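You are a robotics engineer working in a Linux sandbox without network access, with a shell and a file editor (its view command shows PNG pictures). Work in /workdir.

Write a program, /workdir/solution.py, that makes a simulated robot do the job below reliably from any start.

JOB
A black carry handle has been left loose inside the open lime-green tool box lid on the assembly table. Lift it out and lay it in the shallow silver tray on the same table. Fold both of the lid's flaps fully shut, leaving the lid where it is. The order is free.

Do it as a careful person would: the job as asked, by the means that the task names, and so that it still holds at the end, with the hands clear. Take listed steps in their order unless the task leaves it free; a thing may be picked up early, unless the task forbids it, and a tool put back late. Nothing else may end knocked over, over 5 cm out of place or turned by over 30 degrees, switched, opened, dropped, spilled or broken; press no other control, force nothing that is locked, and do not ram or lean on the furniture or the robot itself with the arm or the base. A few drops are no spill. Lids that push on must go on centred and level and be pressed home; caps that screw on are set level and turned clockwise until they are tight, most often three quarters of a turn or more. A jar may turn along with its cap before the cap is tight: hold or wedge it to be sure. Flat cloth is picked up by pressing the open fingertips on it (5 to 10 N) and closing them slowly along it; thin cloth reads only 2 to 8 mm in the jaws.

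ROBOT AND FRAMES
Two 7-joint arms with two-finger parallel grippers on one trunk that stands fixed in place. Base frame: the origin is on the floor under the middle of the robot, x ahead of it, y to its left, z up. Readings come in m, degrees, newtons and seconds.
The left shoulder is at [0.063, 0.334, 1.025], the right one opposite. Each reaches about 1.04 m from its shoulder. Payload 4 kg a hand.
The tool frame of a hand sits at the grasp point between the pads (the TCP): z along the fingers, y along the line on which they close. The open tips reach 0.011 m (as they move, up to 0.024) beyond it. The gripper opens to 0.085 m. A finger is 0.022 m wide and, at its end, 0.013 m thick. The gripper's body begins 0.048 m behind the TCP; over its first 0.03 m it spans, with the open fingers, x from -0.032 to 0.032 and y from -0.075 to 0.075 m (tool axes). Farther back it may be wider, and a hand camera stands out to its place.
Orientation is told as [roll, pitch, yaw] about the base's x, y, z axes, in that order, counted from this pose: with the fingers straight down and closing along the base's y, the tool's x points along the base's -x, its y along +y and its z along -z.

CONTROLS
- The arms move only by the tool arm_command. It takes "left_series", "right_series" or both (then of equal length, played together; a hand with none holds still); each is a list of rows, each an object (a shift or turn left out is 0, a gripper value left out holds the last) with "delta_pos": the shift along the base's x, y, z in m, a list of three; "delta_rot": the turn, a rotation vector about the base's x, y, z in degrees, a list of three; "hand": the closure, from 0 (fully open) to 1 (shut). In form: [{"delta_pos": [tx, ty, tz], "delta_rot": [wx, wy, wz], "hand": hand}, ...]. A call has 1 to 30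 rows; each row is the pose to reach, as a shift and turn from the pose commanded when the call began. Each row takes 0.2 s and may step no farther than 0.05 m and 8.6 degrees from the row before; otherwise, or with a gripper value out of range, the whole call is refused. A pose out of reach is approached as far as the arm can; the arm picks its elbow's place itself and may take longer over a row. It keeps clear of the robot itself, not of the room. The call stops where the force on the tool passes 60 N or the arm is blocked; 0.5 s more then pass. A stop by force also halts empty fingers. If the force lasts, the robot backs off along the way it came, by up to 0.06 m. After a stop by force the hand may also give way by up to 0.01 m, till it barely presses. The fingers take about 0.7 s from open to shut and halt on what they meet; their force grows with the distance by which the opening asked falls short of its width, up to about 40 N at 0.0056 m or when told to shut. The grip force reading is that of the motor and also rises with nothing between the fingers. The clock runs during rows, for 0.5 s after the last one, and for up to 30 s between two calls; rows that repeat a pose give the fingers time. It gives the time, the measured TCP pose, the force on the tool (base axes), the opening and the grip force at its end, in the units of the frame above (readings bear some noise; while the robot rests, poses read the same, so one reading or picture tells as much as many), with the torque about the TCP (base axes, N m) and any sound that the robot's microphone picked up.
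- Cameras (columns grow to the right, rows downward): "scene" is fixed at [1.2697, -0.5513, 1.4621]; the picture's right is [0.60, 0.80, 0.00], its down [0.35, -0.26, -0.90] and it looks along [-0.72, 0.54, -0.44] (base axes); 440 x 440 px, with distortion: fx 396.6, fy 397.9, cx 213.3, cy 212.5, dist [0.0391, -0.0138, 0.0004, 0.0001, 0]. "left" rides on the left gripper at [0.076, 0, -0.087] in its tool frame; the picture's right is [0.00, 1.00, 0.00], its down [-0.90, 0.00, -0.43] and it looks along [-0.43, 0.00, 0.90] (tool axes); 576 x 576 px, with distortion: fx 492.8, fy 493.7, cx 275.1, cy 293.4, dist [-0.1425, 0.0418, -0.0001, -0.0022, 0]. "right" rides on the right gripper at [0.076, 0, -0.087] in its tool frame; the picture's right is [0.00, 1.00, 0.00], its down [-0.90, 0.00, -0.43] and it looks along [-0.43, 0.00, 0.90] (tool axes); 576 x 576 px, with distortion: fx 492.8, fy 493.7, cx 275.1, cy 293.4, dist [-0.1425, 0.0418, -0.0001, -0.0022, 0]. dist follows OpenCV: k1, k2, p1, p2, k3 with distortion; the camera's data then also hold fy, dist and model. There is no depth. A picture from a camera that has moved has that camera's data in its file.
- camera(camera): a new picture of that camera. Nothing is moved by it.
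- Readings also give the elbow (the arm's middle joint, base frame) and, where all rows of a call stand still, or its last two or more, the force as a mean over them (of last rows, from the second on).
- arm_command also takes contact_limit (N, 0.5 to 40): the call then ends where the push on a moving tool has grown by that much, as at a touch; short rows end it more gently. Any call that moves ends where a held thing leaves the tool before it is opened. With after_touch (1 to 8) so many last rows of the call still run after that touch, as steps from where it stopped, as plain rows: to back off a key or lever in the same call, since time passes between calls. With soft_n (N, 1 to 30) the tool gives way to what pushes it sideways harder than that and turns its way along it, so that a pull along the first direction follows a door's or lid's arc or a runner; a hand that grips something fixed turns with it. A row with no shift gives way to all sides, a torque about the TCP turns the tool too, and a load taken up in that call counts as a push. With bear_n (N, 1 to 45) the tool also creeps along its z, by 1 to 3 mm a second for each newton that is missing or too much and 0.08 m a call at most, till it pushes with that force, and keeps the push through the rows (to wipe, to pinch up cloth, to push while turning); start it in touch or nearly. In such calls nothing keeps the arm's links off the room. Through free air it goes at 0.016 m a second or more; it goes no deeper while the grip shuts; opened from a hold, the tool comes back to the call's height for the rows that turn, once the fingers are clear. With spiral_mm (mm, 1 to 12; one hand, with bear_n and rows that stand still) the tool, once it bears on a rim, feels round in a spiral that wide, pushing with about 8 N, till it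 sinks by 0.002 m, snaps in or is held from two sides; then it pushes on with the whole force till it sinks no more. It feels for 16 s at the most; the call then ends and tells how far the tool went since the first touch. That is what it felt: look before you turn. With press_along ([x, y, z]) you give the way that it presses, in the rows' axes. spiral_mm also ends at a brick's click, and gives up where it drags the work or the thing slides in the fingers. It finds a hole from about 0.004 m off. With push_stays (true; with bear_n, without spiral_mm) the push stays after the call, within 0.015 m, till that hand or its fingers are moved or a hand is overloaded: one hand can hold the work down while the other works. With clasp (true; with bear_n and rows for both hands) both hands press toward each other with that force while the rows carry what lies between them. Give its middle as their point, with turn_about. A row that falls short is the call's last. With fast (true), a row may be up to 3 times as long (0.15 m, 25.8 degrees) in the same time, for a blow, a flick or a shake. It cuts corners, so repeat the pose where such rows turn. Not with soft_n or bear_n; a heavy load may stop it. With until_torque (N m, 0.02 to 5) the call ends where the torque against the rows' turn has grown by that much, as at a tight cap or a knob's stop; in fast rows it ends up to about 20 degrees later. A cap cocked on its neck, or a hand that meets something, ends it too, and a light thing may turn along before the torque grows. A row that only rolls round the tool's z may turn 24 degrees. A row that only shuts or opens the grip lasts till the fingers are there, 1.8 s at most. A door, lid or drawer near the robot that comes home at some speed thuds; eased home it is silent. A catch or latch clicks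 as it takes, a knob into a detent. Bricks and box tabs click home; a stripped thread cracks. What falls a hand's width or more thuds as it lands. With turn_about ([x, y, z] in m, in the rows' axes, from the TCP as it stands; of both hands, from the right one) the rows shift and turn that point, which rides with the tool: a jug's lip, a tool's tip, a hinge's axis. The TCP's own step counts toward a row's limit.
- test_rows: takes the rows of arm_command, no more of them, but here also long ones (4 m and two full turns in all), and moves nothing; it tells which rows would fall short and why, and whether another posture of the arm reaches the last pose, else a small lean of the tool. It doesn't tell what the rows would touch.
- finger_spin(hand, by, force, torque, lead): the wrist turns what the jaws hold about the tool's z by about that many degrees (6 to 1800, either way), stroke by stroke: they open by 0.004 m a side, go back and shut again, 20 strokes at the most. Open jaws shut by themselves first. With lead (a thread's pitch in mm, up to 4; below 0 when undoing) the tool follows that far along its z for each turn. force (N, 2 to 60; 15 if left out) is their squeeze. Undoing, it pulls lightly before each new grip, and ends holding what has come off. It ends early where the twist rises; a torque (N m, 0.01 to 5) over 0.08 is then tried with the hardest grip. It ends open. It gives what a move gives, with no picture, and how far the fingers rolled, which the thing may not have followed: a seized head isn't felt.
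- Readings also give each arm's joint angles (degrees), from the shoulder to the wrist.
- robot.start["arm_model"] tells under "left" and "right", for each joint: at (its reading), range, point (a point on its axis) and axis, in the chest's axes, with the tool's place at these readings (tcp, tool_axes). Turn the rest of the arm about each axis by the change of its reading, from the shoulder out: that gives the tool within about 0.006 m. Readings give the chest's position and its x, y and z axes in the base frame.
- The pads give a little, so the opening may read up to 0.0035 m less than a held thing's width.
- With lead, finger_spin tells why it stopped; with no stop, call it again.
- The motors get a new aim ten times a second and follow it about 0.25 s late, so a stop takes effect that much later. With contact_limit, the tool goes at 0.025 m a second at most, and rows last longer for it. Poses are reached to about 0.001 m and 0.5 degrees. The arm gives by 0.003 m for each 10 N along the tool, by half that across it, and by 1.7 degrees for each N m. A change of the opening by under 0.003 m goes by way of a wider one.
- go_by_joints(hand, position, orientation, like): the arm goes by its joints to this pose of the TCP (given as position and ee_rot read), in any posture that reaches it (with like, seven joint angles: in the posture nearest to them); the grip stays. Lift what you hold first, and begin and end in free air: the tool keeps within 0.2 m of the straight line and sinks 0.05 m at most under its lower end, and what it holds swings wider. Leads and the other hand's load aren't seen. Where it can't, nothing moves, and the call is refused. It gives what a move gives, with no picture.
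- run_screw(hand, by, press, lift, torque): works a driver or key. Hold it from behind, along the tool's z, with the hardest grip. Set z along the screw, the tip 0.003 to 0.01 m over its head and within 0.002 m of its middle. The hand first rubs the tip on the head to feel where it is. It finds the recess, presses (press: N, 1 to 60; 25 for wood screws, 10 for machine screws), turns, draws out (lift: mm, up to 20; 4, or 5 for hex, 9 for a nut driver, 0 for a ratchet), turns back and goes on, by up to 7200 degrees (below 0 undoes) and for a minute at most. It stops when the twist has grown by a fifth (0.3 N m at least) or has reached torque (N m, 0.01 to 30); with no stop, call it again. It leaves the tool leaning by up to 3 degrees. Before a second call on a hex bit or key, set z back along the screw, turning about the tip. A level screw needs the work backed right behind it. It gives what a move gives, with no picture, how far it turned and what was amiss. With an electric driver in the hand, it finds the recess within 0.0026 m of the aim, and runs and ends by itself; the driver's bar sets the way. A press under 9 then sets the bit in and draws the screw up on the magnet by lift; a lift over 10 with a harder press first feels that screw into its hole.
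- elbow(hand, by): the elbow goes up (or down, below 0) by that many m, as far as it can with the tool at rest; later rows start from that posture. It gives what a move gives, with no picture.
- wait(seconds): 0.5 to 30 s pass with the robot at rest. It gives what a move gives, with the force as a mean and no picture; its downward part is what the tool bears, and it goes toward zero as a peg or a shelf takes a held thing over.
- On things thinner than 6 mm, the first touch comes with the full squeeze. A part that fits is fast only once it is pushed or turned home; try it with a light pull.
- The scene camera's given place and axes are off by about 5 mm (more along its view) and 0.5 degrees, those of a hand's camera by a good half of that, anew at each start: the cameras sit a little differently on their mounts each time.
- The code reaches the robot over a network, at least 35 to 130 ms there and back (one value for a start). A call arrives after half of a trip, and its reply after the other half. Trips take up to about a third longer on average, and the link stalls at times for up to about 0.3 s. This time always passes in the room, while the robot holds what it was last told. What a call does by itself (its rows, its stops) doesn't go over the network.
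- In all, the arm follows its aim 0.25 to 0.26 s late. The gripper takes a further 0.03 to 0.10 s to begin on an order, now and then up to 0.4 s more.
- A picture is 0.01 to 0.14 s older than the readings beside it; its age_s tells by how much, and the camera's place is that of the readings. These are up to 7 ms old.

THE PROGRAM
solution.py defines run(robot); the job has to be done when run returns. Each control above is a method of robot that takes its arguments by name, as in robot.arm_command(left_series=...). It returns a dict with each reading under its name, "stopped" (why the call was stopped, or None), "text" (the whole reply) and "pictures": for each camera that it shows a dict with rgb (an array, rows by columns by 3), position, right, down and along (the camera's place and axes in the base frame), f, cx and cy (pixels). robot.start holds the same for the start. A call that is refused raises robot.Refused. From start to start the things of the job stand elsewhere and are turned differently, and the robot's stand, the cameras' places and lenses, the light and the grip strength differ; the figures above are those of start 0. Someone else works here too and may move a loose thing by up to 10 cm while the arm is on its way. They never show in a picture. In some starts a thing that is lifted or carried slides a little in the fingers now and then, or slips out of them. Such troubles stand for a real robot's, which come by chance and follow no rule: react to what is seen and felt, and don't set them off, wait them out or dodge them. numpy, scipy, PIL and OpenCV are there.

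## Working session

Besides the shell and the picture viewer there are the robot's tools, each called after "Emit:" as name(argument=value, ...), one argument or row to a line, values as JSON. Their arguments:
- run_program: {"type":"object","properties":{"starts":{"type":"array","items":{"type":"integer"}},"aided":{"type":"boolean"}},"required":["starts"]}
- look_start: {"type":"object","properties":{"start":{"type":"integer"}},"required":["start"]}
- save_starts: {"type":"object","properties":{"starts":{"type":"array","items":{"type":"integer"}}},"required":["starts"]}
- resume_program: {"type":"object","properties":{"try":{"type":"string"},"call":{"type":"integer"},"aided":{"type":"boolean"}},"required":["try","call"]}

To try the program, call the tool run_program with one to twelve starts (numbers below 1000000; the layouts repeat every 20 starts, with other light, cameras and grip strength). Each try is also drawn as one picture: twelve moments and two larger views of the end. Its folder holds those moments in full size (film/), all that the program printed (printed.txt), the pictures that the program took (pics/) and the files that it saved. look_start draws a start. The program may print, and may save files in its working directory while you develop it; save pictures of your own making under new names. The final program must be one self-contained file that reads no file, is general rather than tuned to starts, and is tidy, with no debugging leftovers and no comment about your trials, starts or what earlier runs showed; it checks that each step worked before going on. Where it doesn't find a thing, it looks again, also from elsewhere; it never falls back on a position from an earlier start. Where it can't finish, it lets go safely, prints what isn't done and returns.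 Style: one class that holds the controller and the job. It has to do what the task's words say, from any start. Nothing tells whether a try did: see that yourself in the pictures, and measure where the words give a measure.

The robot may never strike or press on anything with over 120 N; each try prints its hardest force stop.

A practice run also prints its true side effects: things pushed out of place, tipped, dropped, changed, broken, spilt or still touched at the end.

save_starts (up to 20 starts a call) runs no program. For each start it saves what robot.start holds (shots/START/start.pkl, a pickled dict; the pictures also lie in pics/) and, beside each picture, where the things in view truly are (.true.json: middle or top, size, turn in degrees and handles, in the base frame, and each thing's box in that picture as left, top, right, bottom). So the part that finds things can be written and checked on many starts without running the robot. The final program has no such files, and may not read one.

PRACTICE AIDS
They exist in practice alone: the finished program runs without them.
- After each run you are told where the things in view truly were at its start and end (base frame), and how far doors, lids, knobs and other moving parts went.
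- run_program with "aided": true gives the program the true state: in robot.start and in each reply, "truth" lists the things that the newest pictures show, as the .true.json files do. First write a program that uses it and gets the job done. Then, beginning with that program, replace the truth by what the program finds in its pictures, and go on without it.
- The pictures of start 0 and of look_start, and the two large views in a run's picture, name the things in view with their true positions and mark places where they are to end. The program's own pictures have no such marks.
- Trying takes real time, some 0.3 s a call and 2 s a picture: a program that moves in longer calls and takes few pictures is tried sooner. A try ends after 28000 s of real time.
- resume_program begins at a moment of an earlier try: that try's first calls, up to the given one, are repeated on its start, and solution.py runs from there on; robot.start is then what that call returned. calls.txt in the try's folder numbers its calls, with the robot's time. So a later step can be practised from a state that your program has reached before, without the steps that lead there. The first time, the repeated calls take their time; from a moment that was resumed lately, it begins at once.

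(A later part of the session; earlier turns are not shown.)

```bash
cd /workdir; ls; ls dev; wc -l dev/job.py; sed -n 1,330p dev/job.py
```

```text
__pycache__
base.py
dev
ex1.py
ex10.py
ex11.py
ex12.py
ex2.py
ex3.py
ex4.py
ex5.py
ex6.py
ex7.py
ex8.py
ex9.py
geo.py
lg
mont.py
pics
runs
shots
solution.py
start0
truth.py
v
b1.py
b2.py
b3.py
b4.py
b5.py
b6.py
b7.py
b8.py
core.py
ctx.py
dbg.py
e.py
e1.py
e43.py
e44.py
e45.py
ed.py
fake.py
job.py
job_016.py
job_022.py
job_031.py
job_042.py
job_043.py
lidset.py
mk.sh
old.py
t1.py
t10.py
t11.py
t12.py
t13.py
t2.py
t20.py
t21.py
t22.py
t23.py
t24.py
t25.py
t26.py
t27.py
t28.py
t29.py
t3.py
t30.py
t31.py
t32.py
t33.py
t34.out
t34.py
t35.py
t36.py
t37.py
t38.py
t39.py
t4.py
t40.py
t41.py
t42.out
t42.py
t43.py
t5.py
t6.py
t7.py
t8.py
t9.py
trays.json
viz.py
1226 dev/job.py
"""Lay the carry handle from the tool box lid in the tray, then fold the lid's flaps shut.

The lid, the handle and the tray are found by fitting their outlines to pictures of the hand
cameras. Grasps and paths are chosen for their clearance from a box model of the work station,
which is anchored to the lid. What one hand cannot bring to the tray, it lays on the table for
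the other. Lengths are in metres, angles in degrees, and poses are 4 x 4 matrices.
"""
import functools
import itertools

import cv2
import numpy as np
from scipy.optimize import minimize
from scipy.spatial.distance import cdist
from scipy.spatial.transform import Rotation

X, Y, Z = np.eye(3)

# The robot.
FINGERS_DOWN = np.diag([-1.0, 1.0, -1.0])
CAMERA_OUTWARD = np.diag([1.0, -1.0, -1.0])
LOOKING_DOWN = np.transpose([-Y, -X, -Z])
SHOULDERS = {'left': (0.063, 0.334, 1.025), 'right': (0.063, -0.334, 1.025)}
UPPER_ARM, FOREARM, WRIST = 0.42, 0.314, 0.3095
ELBOW_UP = [0, 15, 0, 70, 0, 80, 0]
PARKING = {'left': (0.45, 0.42, 1.27, 0, -25, 0), 'right': (0.47, -0.30, 1.27, 0, -30, 0)}
FULL_OPEN = 0.085
PAD_PROFILE = [(0.011, -0.0265), (0.011, 0.006), (0.0103, 0.0085), (0.0085, 0.0103), (0.006, 0.011)]
PADS = [np.array([(sign * x, side * y, z) for x, z in PAD_PROFILE for sign in (-1, 1) for y in (0.0427, 0.0495)])
        for side in (-1, 1)]
FOCAL, IMAGE_SIZE = 480.0, 640

# The station, as boxes (x0, x1, y0, y1, z0, z1) in a frame on the floor under the lid's middle.
TABLE_TOP = 0.85
HINGE_Y, HINGE_Z, TAB_RADIUS, SHUT_FLAP_TOP = 0.124, 0.986, 0.101, 0.992
DIVIDER_Y, DIVIDER_TOP = 0.0325, 0.981
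LID_BOXES = [
    (-0.209, 0.209, -0.125, 0.125, 0.940, 0.949),  # floor
    (-0.209, 0.209, -0.034, 0.034, 0.940, 0.955),  # floor of the middle channel
    (-0.209, -0.183, -0.125, 0.125, 0.945, 0.989), (0.183, 0.209, -0.125, 0.125, 0.945, 0.989),  # end rims
]
LID_BOXES_EITHER_SIDE = [
    (-0.183, 0.183, 0.119, 0.130, 0.945, 0.986),  # side wall
    (-0.183, 0.183, 0.031, 0.034, 0.945, DIVIDER_TOP),  # divider
    (0.057, 0.061, 0.034, 0.118, 0.945, 0.974),  # cross wall
    (-0.096, -0.076, 0.014, 0.031, 0.945, 0.966), (0.076, 0.096, 0.014, 0.031, 0.945, 0.966),  # clips
]
FLAP_BOXES = [(-0.18, 0.18, 0, 0.09, -0.002, 0.007), (-0.021, 0.021, 0.08, TAB_RADIUS, 0, 0.007)]
STATION_BOXES = [
    (-0.45, 0.295, -0.314, 1.40, 0.75, TABLE_TOP),
    (-0.29, 0.29, -0.20, 0.197, 0.85, 0.878),  # fixture's base plate
    (-0.227, 0.227, -0.148, 0.148, 0.878, 0.945),  # nest
    (-0.011, 0.24, 0.194, 0.278, 0.85, 0.882), (0.04, 0.065, 0.255, 0.43, 0.87, 0.96),  # sensor bracket
    (0.215, 0.245, 0.155, 0.185, 0.878, 1.015),  # sensor post
    (-0.395, -0.36, 0.28, 0.325, 0.85, 0.895), (-0.345, -0.315, 0.32, 0.37, 0.85, 0.90),  # fittings
    (-0.358, -0.276, 0.377, 0.532, 0.85, 0.995), (0.14, 0.25, 0.41, 0.584, 0.85, 1.03),  # near press: columns
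    (-0.405, -0.278, 0.357, 0.55, 0.85, 0.862), (-0.36, -0.243, 0.366, 0.542, 0.995, 1.03),  # foot, cap
    (-0.243, 0.14, 0.406, 0.502, 0.995, 1.03), (-0.137, 0.094, 0.44, 0.558, 0.995, 1.03),  # beam
    (-0.12, 0.095, 0.44, 0.55, 0.922, 0.995), (-0.065, 0.02, 0.45, 0.535, 1.03, 1.135),  # ram, cylinder
    (-0.125, 0.085, 0.475, 0.505, 1.03, 1.116), (-0.05, 0.02, 0.39, 0.45, 1.03, 1.12),  # guides, valves
    (-0.13, -0.11, 0.49, 0.515, 0.85, 0.93),  # spring pin
    (-0.36, -0.25, 0.93, 1.10, 0.85, 1.03), (0.13, 0.25, 0.93, 1.10, 0.85, 1.03),  # far press: columns
    (-0.25, 0.13, 0.955, 1.05, 0.995, 1.03), (-0.137, 0.111, 0.892, 1.01, 0.995, 1.03),  # beam
    (-0.125, 0.11, 0.915, 1.01, 0.922, 0.995), (-0.05, 0.035, 0.915, 1.00, 1.03, 1.135),  # ram, cylinder
    (-0.115, 0.10, 0.94, 0.97, 1.03, 1.116),  # guides
]
STATION_BOXES_EITHER_SIDE = [
    (-0.265, 0.16, 0.163, 0.185, 0.972, 0.998), (-0.275, -0.26, 0.09, 0.20, 0.91, 1.02),  # closing rod, its disc
    (-0.39, -0.283, 0.04, 0.205, 0.85, 0.975), (-0.39, -0.283, 0.205, 0.235, 0.85, 0.93),  # its drive
    (0.15, 0.175, 0.165, 0.205, 0.878, 1.015),  # sensor post
]
LID_PLAY = 0.012
HANDOVER_SPOTS = list(itertools.product((-0.16, -0.19, -0.13), (0.31, 0.295, 0.325)))
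TRAY_SEARCH = [(-0.15, 0.745), (-0.30, 0.75), (0.02, 0.74), (-0.20, 0.95), (-0.20, 0.32)]
HANDLE_SEARCH = [(-0.06, 0.07), (-0.16, 0.28), (-0.15, 0.74), (-0.06, -0.07), (0.10, 0.07), (-0.05, 0.22),
                 (-0.30, 0.20), (0.10, 0.32), (-0.22, 0.48), (-0.32, 0.66), (0.05, 0.70), (-0.06, -0.22)]

# The tray.
TRAY_HALF, TRAY_FLOOR, TRAY_RIM = (0.112, 0.057), 0.854, 0.866

# The handle: x along the bar, z from the feet to the bar.
BAR_SECTION = [(0.0117, 0.007), (0.0117, 0.0166), (0.009, 0.0193), (0.009, 0.0042)]
LEG_PROFILE = [(0.0617, 0.005), (0.073, -0.021), (0.090, -0.021), (0.0937, -0.0173), (0.084, 0.0114), (0.075, 0.0163)]
HANDLE_PARTS = (
    [np.array([(x, side * y, z) for x in (-0.0707, 0.0707) for side in (-1, 1) for y, z in BAR_SECTION])]
    + [np.array([(end * x, y, z) for x, z in LEG_PROFILE for y in (-0.0105, 0.0105)]) for end in (-1, 1)])
HANDLE_BOXES = [(-0.084, 0.084, -0.0132, 0.0132, 0.005, 0.021),
                (-0.094, -0.066, -0.0135, 0.0135, -0.021, 0.012), (0.066, 0.094, -0.0135, 0.0135, -0.021, 0.012)]
HANDLE_POINTS = np.array([point for box in HANDLE_BOXES for point in itertools.product(box[:2], box[2:4], box[4:])])
BAR_MIDDLE = np.array([0, 0, 0.0135])
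# Places to grip it: middle, half section (two vectors), cost, and whether it has to lie on its back for that.
GRIP_SITES = [((x, 0, 0.0135), (0.0132 * Y, 0.0075 * Z), 50 * abs(x), False) for x in (0, -0.03, 0.03)]
for _end in (-1, 1):
    _along, _across = np.array([(_end * 0.375, 0, -0.927), (_end * 0.927, 0, 0.375)]) * 0.0105
    GRIP_SITES += [((_end * 0.079, 0, -0.011), (0.0105 * Y, _across), 5, False),
                   ((_end * 0.079, 0, -0.011), (_across, _along), 5, True),
                   ((_end * 0.081, 0, -0.011), (0.0135 * Y, 0.01 * Z), 7, True)]
# How far the fingertips may reach over it. The deeper, the farther it can slide without falling.
GRIP_DEPTHS, DEPTH_COSTS = (0.006, 0.009, 0.013, 0.018, 0.022, 0.027, 0.033), (10, 7.2, 5.2, 3.2, 1.8, 0.7, 0)
# Places to drag it by, each with the range of its z axis's upward part in which that place is uppermost.
DRAG_SITES = [((x, 0, 0.0135), -1, 1) for x in (0, -0.035, 0.035)] + [((x, 0, 0.0135), -0.5, 1) for x in (-0.065, 0.065)]
DRAG_SITES += [((x, 0, -0.0135), -1, 0.5) for x in (-0.081, 0.081)]
# Level shifts, along and across the bar, that may bring it into the open.
SHIFTS = np.array([(length * np.cos(angle), length * np.sin(angle), 0)
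                   for length in (0.008, 0.014, 0.024, 0.038, 0.07, 0.11) for angle in np.radians(range(0, 360, 45))])
STANDOFF = 0.05


def frame(position=(0, 0, 0), axes=np.eye(3)):
    position, axes = np.asarray(position, float), np.asarray(axes, float)
    result = np.zeros(np.broadcast_shapes(position.shape[:-1], axes.shape[:-2]) + (4, 4))
    result[..., :3, :3], result[..., :3, 3], result[..., 3, 3] = axes, position, 1
    return result


def turn(axis, degrees=1.0):
    vector = np.asarray(axis, float) * np.radians(degrees)[..., None]
    return Rotation.from_rotvec(vector.reshape(-1, 3)).as_matrix().reshape(vector.shape + (3,))


def placed(pose, points):
    return np.asarray(points, float) @ pose[..., :3, :3].swapaxes(-1, -2) + pose[..., None, :3, 3]


def unit(vectors):
    return vectors / np.maximum(np.linalg.norm(vectors, axis=-1, keepdims=True), 1e-9)


def angle_between(a, b):
    return np.degrees(np.arccos(np.clip((unit(a) * unit(b)).sum(axis=-1), -1, 1)))


def heading(pose):
    return np.degrees(np.arctan2(pose[1, 0], pose[0, 0]))


def grid(*ranges):
    """Every combination of the given values, one flat array for each."""
    return [values.ravel() for values in np.meshgrid(*ranges, indexing='ij')]


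def coordinates(tool):
    """A tool pose as position, yaw, pitch and roll. Lines in these never pass the wrist's stop."""
    return np.r_[tool[:3, 3], Rotation.from_matrix(tool[:3, :3] @ CAMERA_OUTWARD).as_euler('zyx', degrees=True)]


def tool_at(values):
    values = np.asarray(values, float)
    return frame(values[..., :3], Rotation.from_euler('zyx', values[..., 3:], degrees=True).as_matrix() @ CAMERA_OUTWARD)


def line_through(points, step):
    """Evenly spaced coordinates along the given ones, and the length; a degree counts as 5 mm."""
    points = np.array(points, float)
    moves = np.diff(points, axis=0)
    along = np.r_[0, np.cumsum(np.maximum(np.linalg.norm(moves[:, :3], axis=1), 0.005 * np.abs(moves[:, 3:]).sum(axis=1)))]
    stations = np.linspace(0, along[-1], int(along[-1] / step) + 2)
    return np.transpose([np.interp(stations, along, column) for column in points.T]), along[-1]


def corners(box):
    return np.array(list(itertools.product(box[0:2], box[2:4], box[4:6])), float)


def mirrored(boxes):
    return list(boxes) + [(x0, x1, -y1, -y0, z0, z1) for x0, x1, y0, y1, z0, z1 in boxes]


def solids(pose, boxes):
    """Boxes given in the frame of a pose, as their own middle poses and half sizes."""
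    boxes = np.asarray(boxes, float)
    poses = pose[..., None, :, :] @ frame((boxes[..., 1::2] + boxes[..., 0::2]) / 2)
    return poses, np.broadcast_to((boxes[..., 1::2] - boxes[..., 0::2]) / 2, poses.shape[:-2] + (3,))


def joined(groups):
    return np.concatenate([g[0] for g in groups], axis=-3), np.concatenate([g[1] for g in groups], axis=-2)


def least_gap(moving, fixed, far):
    """For each set of moving solids its distance from the fixed ones (by separating axes), up to far."""
    (poses, halves), (fixed_poses, fixed_halves) = moving, fixed
    gaps, radii = np.full(len(poses), far), np.linalg.norm(halves, axis=-1)
    for fixed_pose, fixed_half in zip(fixed_poses, fixed_halves):
        middles = (poses[..., :3, 3] - fixed_pose[:3, 3]) @ fixed_pose[:3, :3]
        rough = np.linalg.norm(np.maximum(np.abs(middles) - fixed_half, 0), axis=-1) - radii
        near = np.nonzero(rough < far)
        if not len(near[0]):
            continue
        own = poses[near][:, :3, :3].swapaxes(1, 2) @ fixed_pose[:3, :3]
        crossed = np.cross(own[:, :, None], np.eye(3)).reshape(-1, 9, 3)
        axes = unit(np.concatenate([own, np.broadcast_to(np.eye(3), own.shape), crossed + 1e-6], axis=1))
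        apart = (np.abs(axes @ middles[near][..., None]) - np.abs(axes @ own.swapaxes(1, 2)) @ halves[near][..., None])
        np.minimum.at(gaps, near[0], (apart[..., 0] - np.abs(axes) @ fixed_half).max(axis=1))
    return gaps


def cheapest(costs, extra_cost, batch):
    """Index and total of the cheapest candidate. The dear, never negative extra cost is worked out only as needed."""
    best, total, order = None, np.inf, np.argsort(costs)
    for start in range(0, len(order), batch):
        chosen = order[start:start + batch]
        chosen = chosen[costs[chosen] < total]
        if not len(chosen):
            break
        totals = costs[chosen] + extra_cost(chosen)
        if totals.min() < total:
            best, total = chosen[np.argmin(totals)], totals.min()
    return best, total


def tightness(gaps, wanted):
    """The cost of a gap that is narrower than wanted; without a gap it is infinite."""
    return np.where(gaps > 0, 8 * np.maximum(1 - gaps / wanted, 0) ** 2, np.inf)


def fingertip(width):
    """How far the fingertips reach beyond the TCP at an opening."""
    return np.sqrt(0.05715 ** 2 - (np.asarray(width) / 2 - 0.0049) ** 2) - 0.032


def gripper_boxes(width):
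    """The hand in its tool frame: fingers, knuckles and links first, then body, camera and wrist."""
    half = np.asarray(width, float) / 2
    knuckle = np.interp(2 * half, [0, 0.028, 0.04, 0.07, 0.085], [-0.0025, -0.0085, -0.0126, -0.0265, -0.039])
    boxes = mirrored([(-0.011, 0.011, half, half + 0.0135, -0.04, fingertip(width)),
                      (-0.014, 0.014, half + 0.026, half + 0.032, knuckle - 0.02, knuckle),
                      (-0.014, 0.014, half + 0.026, half + 0.0375, knuckle - 0.02, knuckle - 0.006)])
    boxes += [(-0.0195, 0.0195, -half - 0.028, half + 0.028, -0.08, np.minimum(-0.019, knuckle - 0.006)),
              (-0.032, 0.032, -0.04, 0.04, -0.08, -0.048), (-0.055, 0.055, -0.058, 0.058, -0.17, -0.079),
              (0.04, 0.10, -0.035, 0.035, -0.125, -0.068), (0.04, 0.07, -0.048, 0.048, -0.165, -0.125),
              (-0.065, 0.065, -0.065, 0.065, -0.38, -0.17)]
    return np.stack([np.stack(np.broadcast_arrays(half, *box)[1:], axis=-1) for box in boxes], axis=-2)


def strain(hand, tools):
    """How far poses lie beyond the arm's comfortable reach, bend and twist; below zero within them."""
    fingers = tools[..., :3, 2]
    wrist = tools[..., :3, 3] - WRIST * fingers - SHOULDERS[hand]
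    span, outward = np.linalg.norm(wrist, axis=-1, keepdims=True), unit(wrist)
    to_elbow = (UPPER_ARM ** 2 - FOREARM ** 2 + span ** 2) / (2 * span)
    rise = np.sqrt(np.maximum(UPPER_ARM ** 2 - to_elbow ** 2, 0))
    forearm = wrist - to_elbow * outward - rise * unit(Z - outward * outward[..., 2:])
    across = forearm - fingers * (forearm * fingers).sum(axis=-1, keepdims=True)
    return np.max([(span[..., 0] - 0.712) / 0.1, (0.3 - span[..., 0]) / 0.1, (angle_between(forearm, fingers) - 111) / 50,
                   (angle_between(across, tools[..., :3, 0]) - 135) / 50, (angle_between(fingers, -Z) - 58) / 50,
                   (angle_between(tools[..., :3, 0] * (1, 1, 0), X) - 150) / 50], axis=0)


def strain_cost(hand, tools):
    strains = strain(hand, tools)
    return np.where(strains > 0, np.inf, 5 * np.maximum(strains + 0.15, 0))


def flap_frame(side, angle):
    """The frame of a flap: x along its hinge, y toward its tab, z out of its outer face."""
    return frame((0, side * HINGE_Y, HINGE_Z), turn(X, -side * angle) @ np.diag([-side, -side, 1]))


def lid_parts(values):
    """The lid as convex parts, from its x, y, yaw and the angles of its left and right flap."""
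    parts = [corners((-0.2075, 0.2075, -0.125, 0.125, 0.95, 0.988)), corners((-0.18, 0.18, -0.1285, 0.1285, 0.95, 0.984))]
    for side, angle in ((1, values[3]), (-1, values[4])):
        profile = ((-0.176, 0), (0.176, 0), (0.176, 0.088), (-0.155, 0.088), (-0.176, 0.067))
        plate = [(-side * x, y, z) for x, y in profile for z in (-0.002, 0.0055)]
        parts += [placed(flap_frame(side, angle), part) for part in (plate, corners((-0.02, 0.02, 0.08, 0.099, 0.002, 0.006)))]
    return [placed(frame((values[0], values[1], 0), turn(Z, values[2])), part) for part in parts]


def resting(spots, roll, pitch=0.0):
    """Poses of the handle that touch the given poses of a floor, rolled about the bar and tilted."""
    axes = turn(Y, pitch) @ turn(X, roll)
    return spots @ frame(-(axes[..., 2, :] @ HANDLE_POINTS.T).min(axis=-1)[..., None] * Z, axes)


def same_place(earlier, handle):
    """Whether two sightings show the handle's ends at the same places."""
    ends = np.outer((-0.08, 0.08), X)
    return earlier is not None and cdist(placed(earlier, ends), placed(handle, ends)).min(axis=1).max() < 0.007


def project(view, points):
    local = (np.asarray(points) - view['camera'][:3, 3]) @ view['camera'][:3, :3]
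    return FOCAL * local[..., :2] / np.maximum(local[..., 2:], 0.01) + IMAGE_SIZE / 2


def on_plane(view, pixel, height):
    ray = view['camera'][:3, :3] @ np.r_[(np.asarray(pixel) - IMAGE_SIZE / 2) / FOCAL, 1]
    return view['camera'][:3, 3] + ray * (height - view['camera'][2, 3]) / ray[2]


def sample(image, pixels):
    pixels = np.asarray(pixels, np.float32)
    if not pixels.size:
        return np.zeros(pixels.shape[:-1], np.float32)
    return cv2.remap(image, pixels[..., 0], pixels[..., 1], cv2.INTER_LINEAR)


def silhouette(view, parts):
    mask = np.zeros((IMAGE_SIZE, IMAGE_SIZE), np.uint8)
    for part in parts:
        cv2.fillConvexPoly(mask, cv2.convexHull(np.int32(project(view, part) * 16)), 1, shift=4)
    return mask.astype(np.float32)


def hidden(eyes, points, screens):
    """Whether the lines of sight to the points pass through one of the solids."""
    poses, halves = screens
    eyes, points = np.broadcast_arrays(eyes, points + 0.006 * unit(eyes - points))
    start, end = (placed(np.linalg.inv(poses), p) for p in (eyes, points))
    with np.errstate(divide='ignore', invalid='ignore'):
        low, high = np.sort([(sign * halves[:, None] - start) / (end - start) for sign in (-1, 1)], axis=0)
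    return (np.maximum(low.max(axis=-1), 0) < np.minimum(high.min(axis=-1), 1)).any(axis=0)


def outline(view, parts, screens):
    """Visible points on the outline of convex parts, as weights of their vertices, and outward normals."""
    vertices = np.vstack(parts)
    flat, pick = project(view, vertices), np.eye(len(vertices))
    weights, normals, start = [], [], 0
    for part in parts:
        hull = start + cv2.convexHull(np.float32(flat[start:start + len(part)]), returnPoints=False)[:, 0]
        start += len(part)
        for a, b in zip(hull, np.roll(hull, -1)):
            run = flat[b] - flat[a]
            count = min(round(np.hypot(*run) / 4), 150)
            share = (np.arange(count)[:, None] + 0.5) / max(count, 1)
            weights.append(pick[a] * (1 - share) + pick[b] * share)
            normals += [(run[1], -run[0])] * count
    weights, normals = np.vstack(weights), unit(np.reshape(normals, (-1, 2)))
```

```bash
cd /workdir; sed -n 330,700p dev/job.py
```

```text
    weights, normals = np.vstack(weights), unit(np.reshape(normals, (-1, 2)))
    probes = project(view, weights @ vertices)[:, None] + normals[:, None] * np.array([[-3], [2.5]])
    keep = (sample(silhouette(view, parts), probes)[:, 1] < 0.5) & (sample(view['free'], probes).min(axis=1) > 0.5)
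    if screens is not None:
        keep[keep] = ~hidden(view['camera'][:3, 3], weights[keep] @ vertices, screens)
    return weights[keep], normals[keep]


def edge_offsets(image, pixels, normals, reach):
    """How far along each normal the image falls off most steeply, and by how much."""
    offsets = np.arange(-reach - 2, reach + 3)
    profile = sample(image, pixels[:, None] + normals[:, None] * offsets[:, None])
    drop = profile[:, :-2] - profile[:, 2:]
    best = 1 + np.argmax((drop * np.exp(-0.5 * (offsets[1:-1] / reach) ** 2))[:, 1:-1], axis=1)
    before, peak, after = (drop[np.arange(len(best)), best + k] for k in (-1, 0, 1))
    return offsets[best + 1] + np.clip(0.5 * (after - before) / np.maximum(2 * peak - before - after, 1e-6), -1, 1), peak


def fit_outline(views, feature, shape, guess, spread, reaches, screens=None):
    """Fits shape(values) to the edges of a feature image; gives the values and the share of the outline on edges."""
    guess, spread = np.array(guess, float), np.array(spread, float)
    values = guess.copy()
    for reach in reaches:
        parts = shape(values)
        variants = [np.vstack(parts)] + [np.vstack(shape(values + step)) for step in np.diag(spread / 1000)]
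        rows = []
        for view in views:
            weights, normals = outline(view, parts, screens)
            pixels, *nudged = (project(view, weights @ vertices) for vertices in variants)
            slopes = [1000 * ((moved - pixels) * normals).sum(axis=1) for moved in nudged]
            rows.append(np.transpose([*edge_offsets(view[feature], pixels, normals, reach), *slopes]))
        rows = np.vstack(rows)
        if len(rows) < 25:
            return guess, 0.0
        miss, strength, slope = rows[:, 0], np.clip(rows[:, 1] / 0.2 - 0.5, 0, 1), rows[:, 2:]
        step = np.zeros(len(values))
        for _ in range(4):
            weight = strength / (1 + (4 * (miss - slope @ step) / reach) ** 2) / (2 + reach)
            step = np.linalg.solve(slope.T * weight @ slope + np.eye(len(values)),
                                   slope.T @ (weight * miss) + (guess - values) / spread)
        values += step * spread
    on_edge = np.minimum(2 * strength, 1) * np.exp(-(1.5 * miss / reach) ** 2)
    leverage = (slope @ np.linalg.inv(slope.T @ slope + 10 * np.eye(len(values))) * slope).sum(axis=1)
    return values, np.average(on_edge, weights=leverage + 0.5 * leverage.mean())


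def scan(view, image, height, strips, score, step, yaws):
    """Slides and turns a pattern of strips (x, y, length, width) over a level plane; gives (score, pose), best first.

    score gets each strip's mean of the image, which is NaN where the strip is mostly out of sight.
    """
    middle, count = on_plane(view, (IMAGE_SIZE / 2,) * 2, height), int(0.4 / step)
    square = np.float32([(0, 0), (2, 0), (2, 2), (0, 2)]) * count
    layers, found = np.dstack([image * view['free'], view['free']]), []
    for yaw in yaws:
        plane = frame(middle, turn(Z, yaw))
        pixels = project(view, placed(plane, np.c_[(square - count) * step, np.zeros(4)]))
        top = cv2.warpPerspective(layers, cv2.getPerspectiveTransform(np.float32(pixels), square), (2 * count,) * 2)
        sums = {size: cv2.blur(top, tuple(int(s / step) | 1 for s in size)) for size in {strip[2:] for strip in strips}}
        means = {size: np.where(s[..., 1] > 0.5, s[..., 0] / (s[..., 1] + 1e-6), np.nan) for size, s in sums.items()}
        scores = np.nan_to_num(score(np.array([np.roll(means[strip[2:]], (-round(strip[1] / step), -round(strip[0] / step)), (0, 1))
                                               for strip in strips])), nan=-1)
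        for _ in range(3):
            _, value, _, peak = cv2.minMaxLoc(scores)
            found.append((value, plane @ frame(np.r_[(np.array(peak) - count) * step, 0])))
            cv2.circle(scores, peak, int(0.05 / step), -1, -1)
    return sorted(found, key=lambda item: -item[0])


class ToolBoxJob:
    """The controller of both arms, and the job that it does with them."""

    def __init__(self, robot):
        self.robot = robot
        self.state = dict(robot.start)
        self.mounts = {hand: np.linalg.inv(self.tool(hand)) @ self.stated_camera(robot.start['pictures'][hand])
                       for hand in PARKING}
        self.station = self.lid = self.tray = None
        self.flaps = {1: 90.0, -1: 90.0}
        self.lid_is_empty = False
        self.held = {hand: None for hand in PARKING}
        self.cramped = set()
        self.failed_grasps = []
        self.doubted = None
        self.ways_to_shift = [self.tow, self.drag]
        self.undone = {'handle': 'the handle is not in the tray', 1: 'the left flap is not shut', -1: 'the right flap is not shut'}

    # The job

    def run(self):
        self.attempt(self.get_ready, self.find_station, self.find_tray, self.move_handle)
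        if self.lid_is_empty:
            self.attempt(self.shut_flaps)
        self.attempt(self.withdraw)
        print('Not done: ' + ', '.join(self.undone.values()) + '.' if self.undone else 'Done.')

    def attempt(self, *steps):
        """Takes the steps in turn, up to the first one that fails."""
        try:
            for step in steps:
                step()
        except (RuntimeError, self.robot.Refused) as trouble:
            print(f'Stopped: {trouble}.')

    def get_ready(self):
        """Brings both arms into an elbow-up posture and calibrates their cameras on the open fingers."""
        rise = [{'delta_pos': [0, 0, height], 'hand': 0} for height in (0.025, 0.05)]
        self.call('arm_command', left_series=rise, right_series=rise)
        for hand in PARKING:
            self.take_posture(hand)
            self.calibrate(hand, [self.robot.start['pictures'][hand], self.shoot(hand)])

    def move_handle(self):
        """Finds, picks and lays down the handle until it is seen to lie in the tray."""
        handle, expected = None, placed(self.lid, [HANDLE_SEARCH[0] + (0.97,)])[0]
        for attempt in range(20):
            if attempt and self.nearer_hand(expected) == 'right':
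                self.find_lid()
            elif attempt:
                self.find_tray()
            before, handle = handle, self.find_handle(expected)
            expected = handle[:3, 3]
            self.lid_is_empty = abs(placed(np.linalg.inv(self.lid), [expected])[0, 1]) > HINGE_Y
            if self.in_tray(handle):
                del self.undone['handle']
                return
            if same_place(before, handle):
                self.ways_to_shift.reverse()
            plan = self.plan_transfer(handle)
            grip_cost = plan['grip_cost'] if plan else np.inf
            if grip_cost > 10 and self.shift_clear(handle, grip_cost):
                continue
            if plan:
                if self.pick(plan, 0.007 + 0.002 * len(self.failed_grasps)):
                    self.lid_is_empty = True
                    expected = self.deliver(plan)
            elif max(self.flaps.values()) > 45 and self.lid_is_empty:
                self.shut_flaps()  # That makes room for the hand beside the lid.
            else:
                raise RuntimeError('there is no room to grip the handle')
        raise RuntimeError('the handle could not be brought to the tray')

    def shift_clear(self, handle, grip_cost):
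        """Shifts the handle to where it can be gripped better; tells whether there was a way to try."""
        hands = sorted(PARKING, key=lambda hand: hand != self.nearer_hand(handle[:3, 3]))
        shifts, costs = self.better_places(hands[0], handle, grip_cost)
        return len(shifts) > 0 and any(way(hand, handle, shifts, costs) for hand in hands for way in self.ways_to_shift)

    def tow(self, hand, handle, shifts, costs):
        """Grips the handle however it can and draws it along just off the floor."""
        plan = self.plan_tow(hand, handle, shifts, costs)
        if plan and self.pick(plan, 0.02):
            raised = frame(0.006 * Z) @ self.tool(hand)
            if self.slide(hand, raised, guard=7):
                self.slide(hand, frame(plan['shift']) @ raised, guard=7)
            self.set_down(hand, 0.05)
        return plan is not None

    def drag(self, hand, handle, shifts, costs):
        """Sets the shut fingertips on the handle and walks it sideways under them."""
        path = self.plan_drag(hand, handle, shifts, costs)
        if path is None:
            return False
        self.take_turn(hand)
        self.set_opening(hand, 0)
        if not self.travel(hand, path[0] @ frame(-0.03 * Z)):
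            return False
        if self.confirm_handle(hand, handle) is not None:
            self.slide(hand, frame(0.004 * Z) @ path[0], guard=2.5, step=0.004)
            if not self.slide(hand, frame(-0.007 * Z) @ path[0], guard=2.5, step=0.002):
                path[:, 2, 3] += self.tool(hand)[2, 3] - path[0, 2, 3] - 0.0015
                self.follow(hand, tool_at(line_through([coordinates(pose) for pose in path], 0.005)[0]), guard=12)
            self.slide(hand, frame(0.005 * Z) @ self.tool(hand) @ frame(-0.025 * Z), guard=10)
        return True

    def pick(self, plan, tolerance):
        """Grips the handle as planned, provided that it is still there and feels as wide as it should."""
        hand, back = plan['hand'], frame(-STANDOFF * Z)
        self.take_turn(hand)
        self.set_opening(hand, plan['opening'])
        if not self.travel(hand, plan['grasp'] @ back):
            self.failed_grasps.append(plan['grasp'])
            return False
        handle = self.confirm_handle(hand, plan['handle'])
        if handle is None:
            return False
        grasp = handle @ np.linalg.inv(plan['handle']) @ plan['grasp']
        self.slide(hand, grasp @ back)
        self.slide(hand, grasp, guard=5)
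        short = (grasp[:3, 3] - self.tool(hand)[:3, 3]) @ grasp[:3, 2]
        handle = self.confirm_handle(hand, handle)
        if handle is not None:
            if short < 0.004 and abs(self.set_opening(hand, 0) - plan['width']) < tolerance:
                self.held[hand] = np.linalg.inv(self.tool(hand)) @ handle
            if self.holding(hand):
                return True
            self.failed_grasps.append(grasp)
            self.set_opening(hand, plan['opening'])
        self.slide(hand, self.tool(hand) @ back, guard=10)
        return False

    def deliver(self, plan):
        """Carries the gripped handle to the tray or to the handover place; tells where it should now be."""
        hand = plan['hand']
        origin, hold = self.tool(hand), self.held[hand]
        self.ease_out(hand)
        if self.holding(hand) and not self.travel(hand, self.hover(hand, plan['place'])) and self.holding(hand):
            self.failed_grasps.append(origin)
            self.travel(hand, self.hover(hand, origin))
        self.set_down(hand, 0.06)
        where = (self.tool(hand) @ hold)[:3, 3]
        return np.r_[where[:2], self.floor_under(where) + 0.02]

    def ease_out(self, hand):
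        """Raises the gripped handle a little, turning and shifting it away from whatever it could catch on."""
        tool, hold, shifts = self.tool(hand), self.held[hand], np.arange(-0.012, 0.013, 0.004)
        middle = (tool @ hold)[:3, 3]
        x, y, yaws = grid(shifts, shifts, range(-24, 25, 4))
        stages = [frame(middle + share * np.c_[x, y, 0 * x] + rise * Z, turn(Z, share * yaws)) @ frame(-middle) @ tool
                  for share, rise in ((0.5, 0.006), (1, 0.012), (1, 0.03), (1, 0.05))]
        costs = sum((1 - self.clearance(poses, self.opening(hand), 0.012, hold) / 0.012) ** 2 for poses in stages)
        self.slide(hand, stages[1][np.argmin(costs + 8 * np.hypot(x, y) + np.abs(yaws) / 120)], guard=7)

    def hover(self, hand, place):
        """The pose a little above a place at which the held handle has the most room."""
        poses = frame(np.outer((0.045, 0.03, 0.024, 0.019), Z)) @ place
        return poses[np.argmax(self.clearance(poses, self.opening(hand), 0.012, self.held[hand]))]

    def set_down(self, hand, depth):
        """Lowers the handle, if it is still held, until it touches, lets it go and draws the fingers off it."""
        if not self.holding(hand):
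            return
        self.slide(hand, frame(-depth * Z) @ self.tool(hand), guard=2.5)
        self.held[hand] = None
        self.set_opening(hand, self.opening(hand) + 0.016)
        self.slide(hand, self.tool(hand) @ frame(-0.035 * Z), guard=8)

    def shut_flaps(self):
        for side in (1, -1):
            for _ in range(3):
                self.find_lid()
                if self.flaps[side] > 45:
                    self.fold_flap(side)
                if self.flap_is_shut(side):
                    self.undone.pop(side, None)
                    break

    def fold_flap(self, side):
        """Takes the flap's tab loosely between the fingers and eases it down on the inner one."""
        hand, start = 'right', self.flaps[side]
        entry, back = self.flap_pose(side, start, 0.04, 0.018), frame(-0.04 * Z)
        self.set_opening(hand, 0.04)
        if not self.travel(hand, entry @ back):
            return
        if not self.slide(hand, entry, guard=5):
            self.slide(hand, entry @ back, guard=10)
            return
        angles = np.r_[start, np.arange(start, 15, -3), np.linspace(15, 5.5, 14)]
        openings = np.interp(angles, [35, 55, 90], [0.05, 0.022, 0.02])
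        gaps = np.interp(angles, [60, 90], [0, 0.008])
        self.follow(hand, [self.flap_pose(side, *step) for step in zip(angles, openings, gaps)], 8, openings)
        self.flaps[side] = 0.0
        self.slide(hand, frame(-side * 0.011 * self.lid[:3, 1] - 0.001 * Z) @ self.tool(hand), guard=8, step=0.0004)
        self.slide(hand, self.tool(hand) @ frame(-0.03 * Z), guard=8)

    def flap_pose(self, side, angle, opening, gap):
        """The tool pose with the tab between the fingers, at a gap from the inner one."""
        leaning = turn(X, side * np.interp(angle, [15, 90], [33, 0]))
        axes = leaning @ turn(Y, np.interp(angle, [10, 90], [-12, -22])) @ CAMERA_OUTWARD
        tab = placed(flap_frame(side, angle), [TAB_RADIUS * Y])[0]
        overlap = np.interp(angle, [40, 90], [0.014, 0.016])
        tips = tab + leaning @ (side * (opening / 2 - gap) * Y - overlap * Z)
        return self.lid @ frame(tips - fingertip(opening) * axes[:, 2], axes)

    def flap_is_shut(self, side):
        """Feels for the flap's free edge with the shut fingertips."""
        hand = 'right'
        tips = self.lid @ tool_at((-0.03, side * 0.052, SHUT_FLAP_TOP, 0, -10, 0))
        touching = frame(0.0019 * Z) @ tips @ frame(-fingertip(0) * Z)
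        self.set_opening(hand, 0)
        if not self.travel(hand, frame(0.03 * Z) @ touching):
            return False
        touched = not self.slide(hand, frame(-0.008 * Z) @ touching, guard=3, step=0.002)
        height = self.tool(hand)[2, 3] - touching[2, 3]
        self.slide(hand, frame(0.03 * Z) @ touching)
        return touched and height < 0.003

    def withdraw(self):
        """Lays down what a hand still holds and parks both hands."""
        for hand in PARKING:
            self.set_down(hand, 0.35)
            if self.lid is not None and self.travel(hand, tool_at(PARKING[hand])):
                self.set_opening(hand, FULL_OPEN)

    # Finding things

    @staticmethod
    def stated_camera(shot):
        return frame(shot['position'], np.transpose([shot['right'], shot['down'], shot['along']]))

    @staticmethod
    def undistorted(shot, camera):
        """A view: feature images for an ideal lens, the pixels that show the scene, and the camera's pose."""
        lens = np.array([[shot['f'], 0, shot['cx']], [0, shot.get('fy', shot['f']), shot['cy']], [0, 0, 1]])
        ideal = np.array([[FOCAL, 0, IMAGE_SIZE / 2], [0, FOCAL, IMAGE_SIZE / 2], [0, 0, 1]])
        u, v = cv2.initUndistortRectifyMap(lens, np.array(shot.get('dist', np.zeros(5)), float), None, ideal,
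                                           (IMAGE_SIZE, IMAGE_SIZE), cv2.CV_32FC1)
        rgb = cv2.remap(shot['rgb'], u, v, cv2.INTER_LINEAR, borderMode=cv2.BORDER_REPLICATE).astype(np.float32)
        rows, columns = shot['rgb'].shape[:2]
        lime = 1.6 * np.maximum(rgb[..., 1] - rgb[..., 2], 0) / (rgb[..., 1] + 40)
        dark = -np.log(rgb.max(axis=2) + 15) - 0.8 * lime
        return {'camera': camera, 'free': np.float32((u > 1) & (u < columns - 2) & (v > 1) & (v < rows - 2)),
                'dark': cv2.morphologyEx(dark, cv2.MORPH_OPEN, cv2.getStructuringElement(cv2.MORPH_ELLIPSE, (7, 7))),
                'lines': np.minimum(cv2.morphologyEx(dark, cv2.MORPH_TOPHAT, np.ones((11, 11), np.uint8)), 0.5),
                'lime': cv2.morphologyEx(np.minimum(lime, 0.6), cv2.MORPH_OPEN, np.ones((13, 13), np.uint8)),
                'red': np.log(rgb[..., 0] + 15)}

    def shoot(self, hand):
        return self.call('camera', camera=hand)['pictures'][hand]

    def calibrate(self, hand, shots):
        """Corrects the camera's place on the hand by where the open pads appear."""
        mount = self.mounts[hand]
        views = [self.undistorted(shot, np.eye(4)) for shot in shots]
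        for view in views:
            view['free'] = np.zeros_like(view['free'])
            view['free'][:560, 105:535] = 1

        def seen_from_camera(values):
            return frame(values[:3], turn(values[3:])) @ np.linalg.inv(mount)

        fits = [fit_outline(views, 'dark', lambda values: [placed(seen_from_camera(values), pad) for pad in PADS],
                            (0, 0, depth, 0, 0, 0), [0.004] * 3 + [0.3] * 3, (24, 16, 10, 6, 4, 3))
                for depth in (-0.004, 0, 0.004)]
        values, quality = max(fits, key=lambda result: result[1])
        if quality > 0.4:
            self.mounts[hand] = np.linalg.inv(seen_from_camera(values))

    def picture(self, hand):
        """A view of the hand's camera, with the fingers masked out."""
        shot, tool = self.shoot(hand), self.tool(hand)
        view = self.undistorted(shot, tool @ self.mounts[hand])
        half = self.opening(hand) / 2
        links = [(-0.02, 0.02, half, half + 0.03, -0.05, -0.022), (-0.02, 0.02, 0.04, 0.075, -0.07, -0.035)]
        boxes = list(gripper_boxes(2 * half)[:6]) + mirrored(links)
        parts = [placed(tool, corners(box + np.tile([-0.002, 0.002], 3))) for box in boxes]
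        view['free'] *= 1 - silhouette(view, parts)
        return view

    def look_at(self, hand, target, distance, slant=np.zeros(3)):
        """A view of a point from above, slanting either way along a level vector; None if there is no room."""
        self.take_turn(hand)
        ranges, pitches, rolls = grid(distance + np.arange(-0.08, 0.13, 0.04), np.arange(-42, 32, 6), np.arange(-36, 37, 6))
        sights = turn(X, rolls) @ turn(Y, pitches) @ LOOKING_DOWN
        eyes = target - ranges[:, None] * sights[:, :, 2]
        tools = frame(eyes, sights) @ np.linalg.inv(self.mounts[hand])
        costs = np.abs(ranges - distance) / 0.04
        costs += sum(3 * hidden(eyes, target + 0.02 * way, self.obstacles()) for way in (X, -X, Y, -Y, 0 * Z))
        costs += np.minimum(*(angle_between(sights[:, :, 2], way * slant - Z) for way in (-1, 1))) / 6
        costs[strain(hand, tools) > -0.02] = np.inf
        best, _ = cheapest(costs, lambda chosen: 3 * tightness(self.clearance(tools[chosen], FULL_OPEN, 0.04) - 0.01, 0.03), 50)
        if best is None or not self.travel(hand, tools[best]):
            return None
        self.set_opening(hand, FULL_OPEN)
        return self.picture(hand)

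    def find_station(self):
        """Looks for the lid from high up, and anchors the model of the station to it."""
        for shift in (0, 0.15, -0.15):
            self.slide('right', frame(shift * Y) @ tool_at(PARKING['right']), step=0.04)
            self.station = self.lid = self.guess_lid(self.picture('right'))
```

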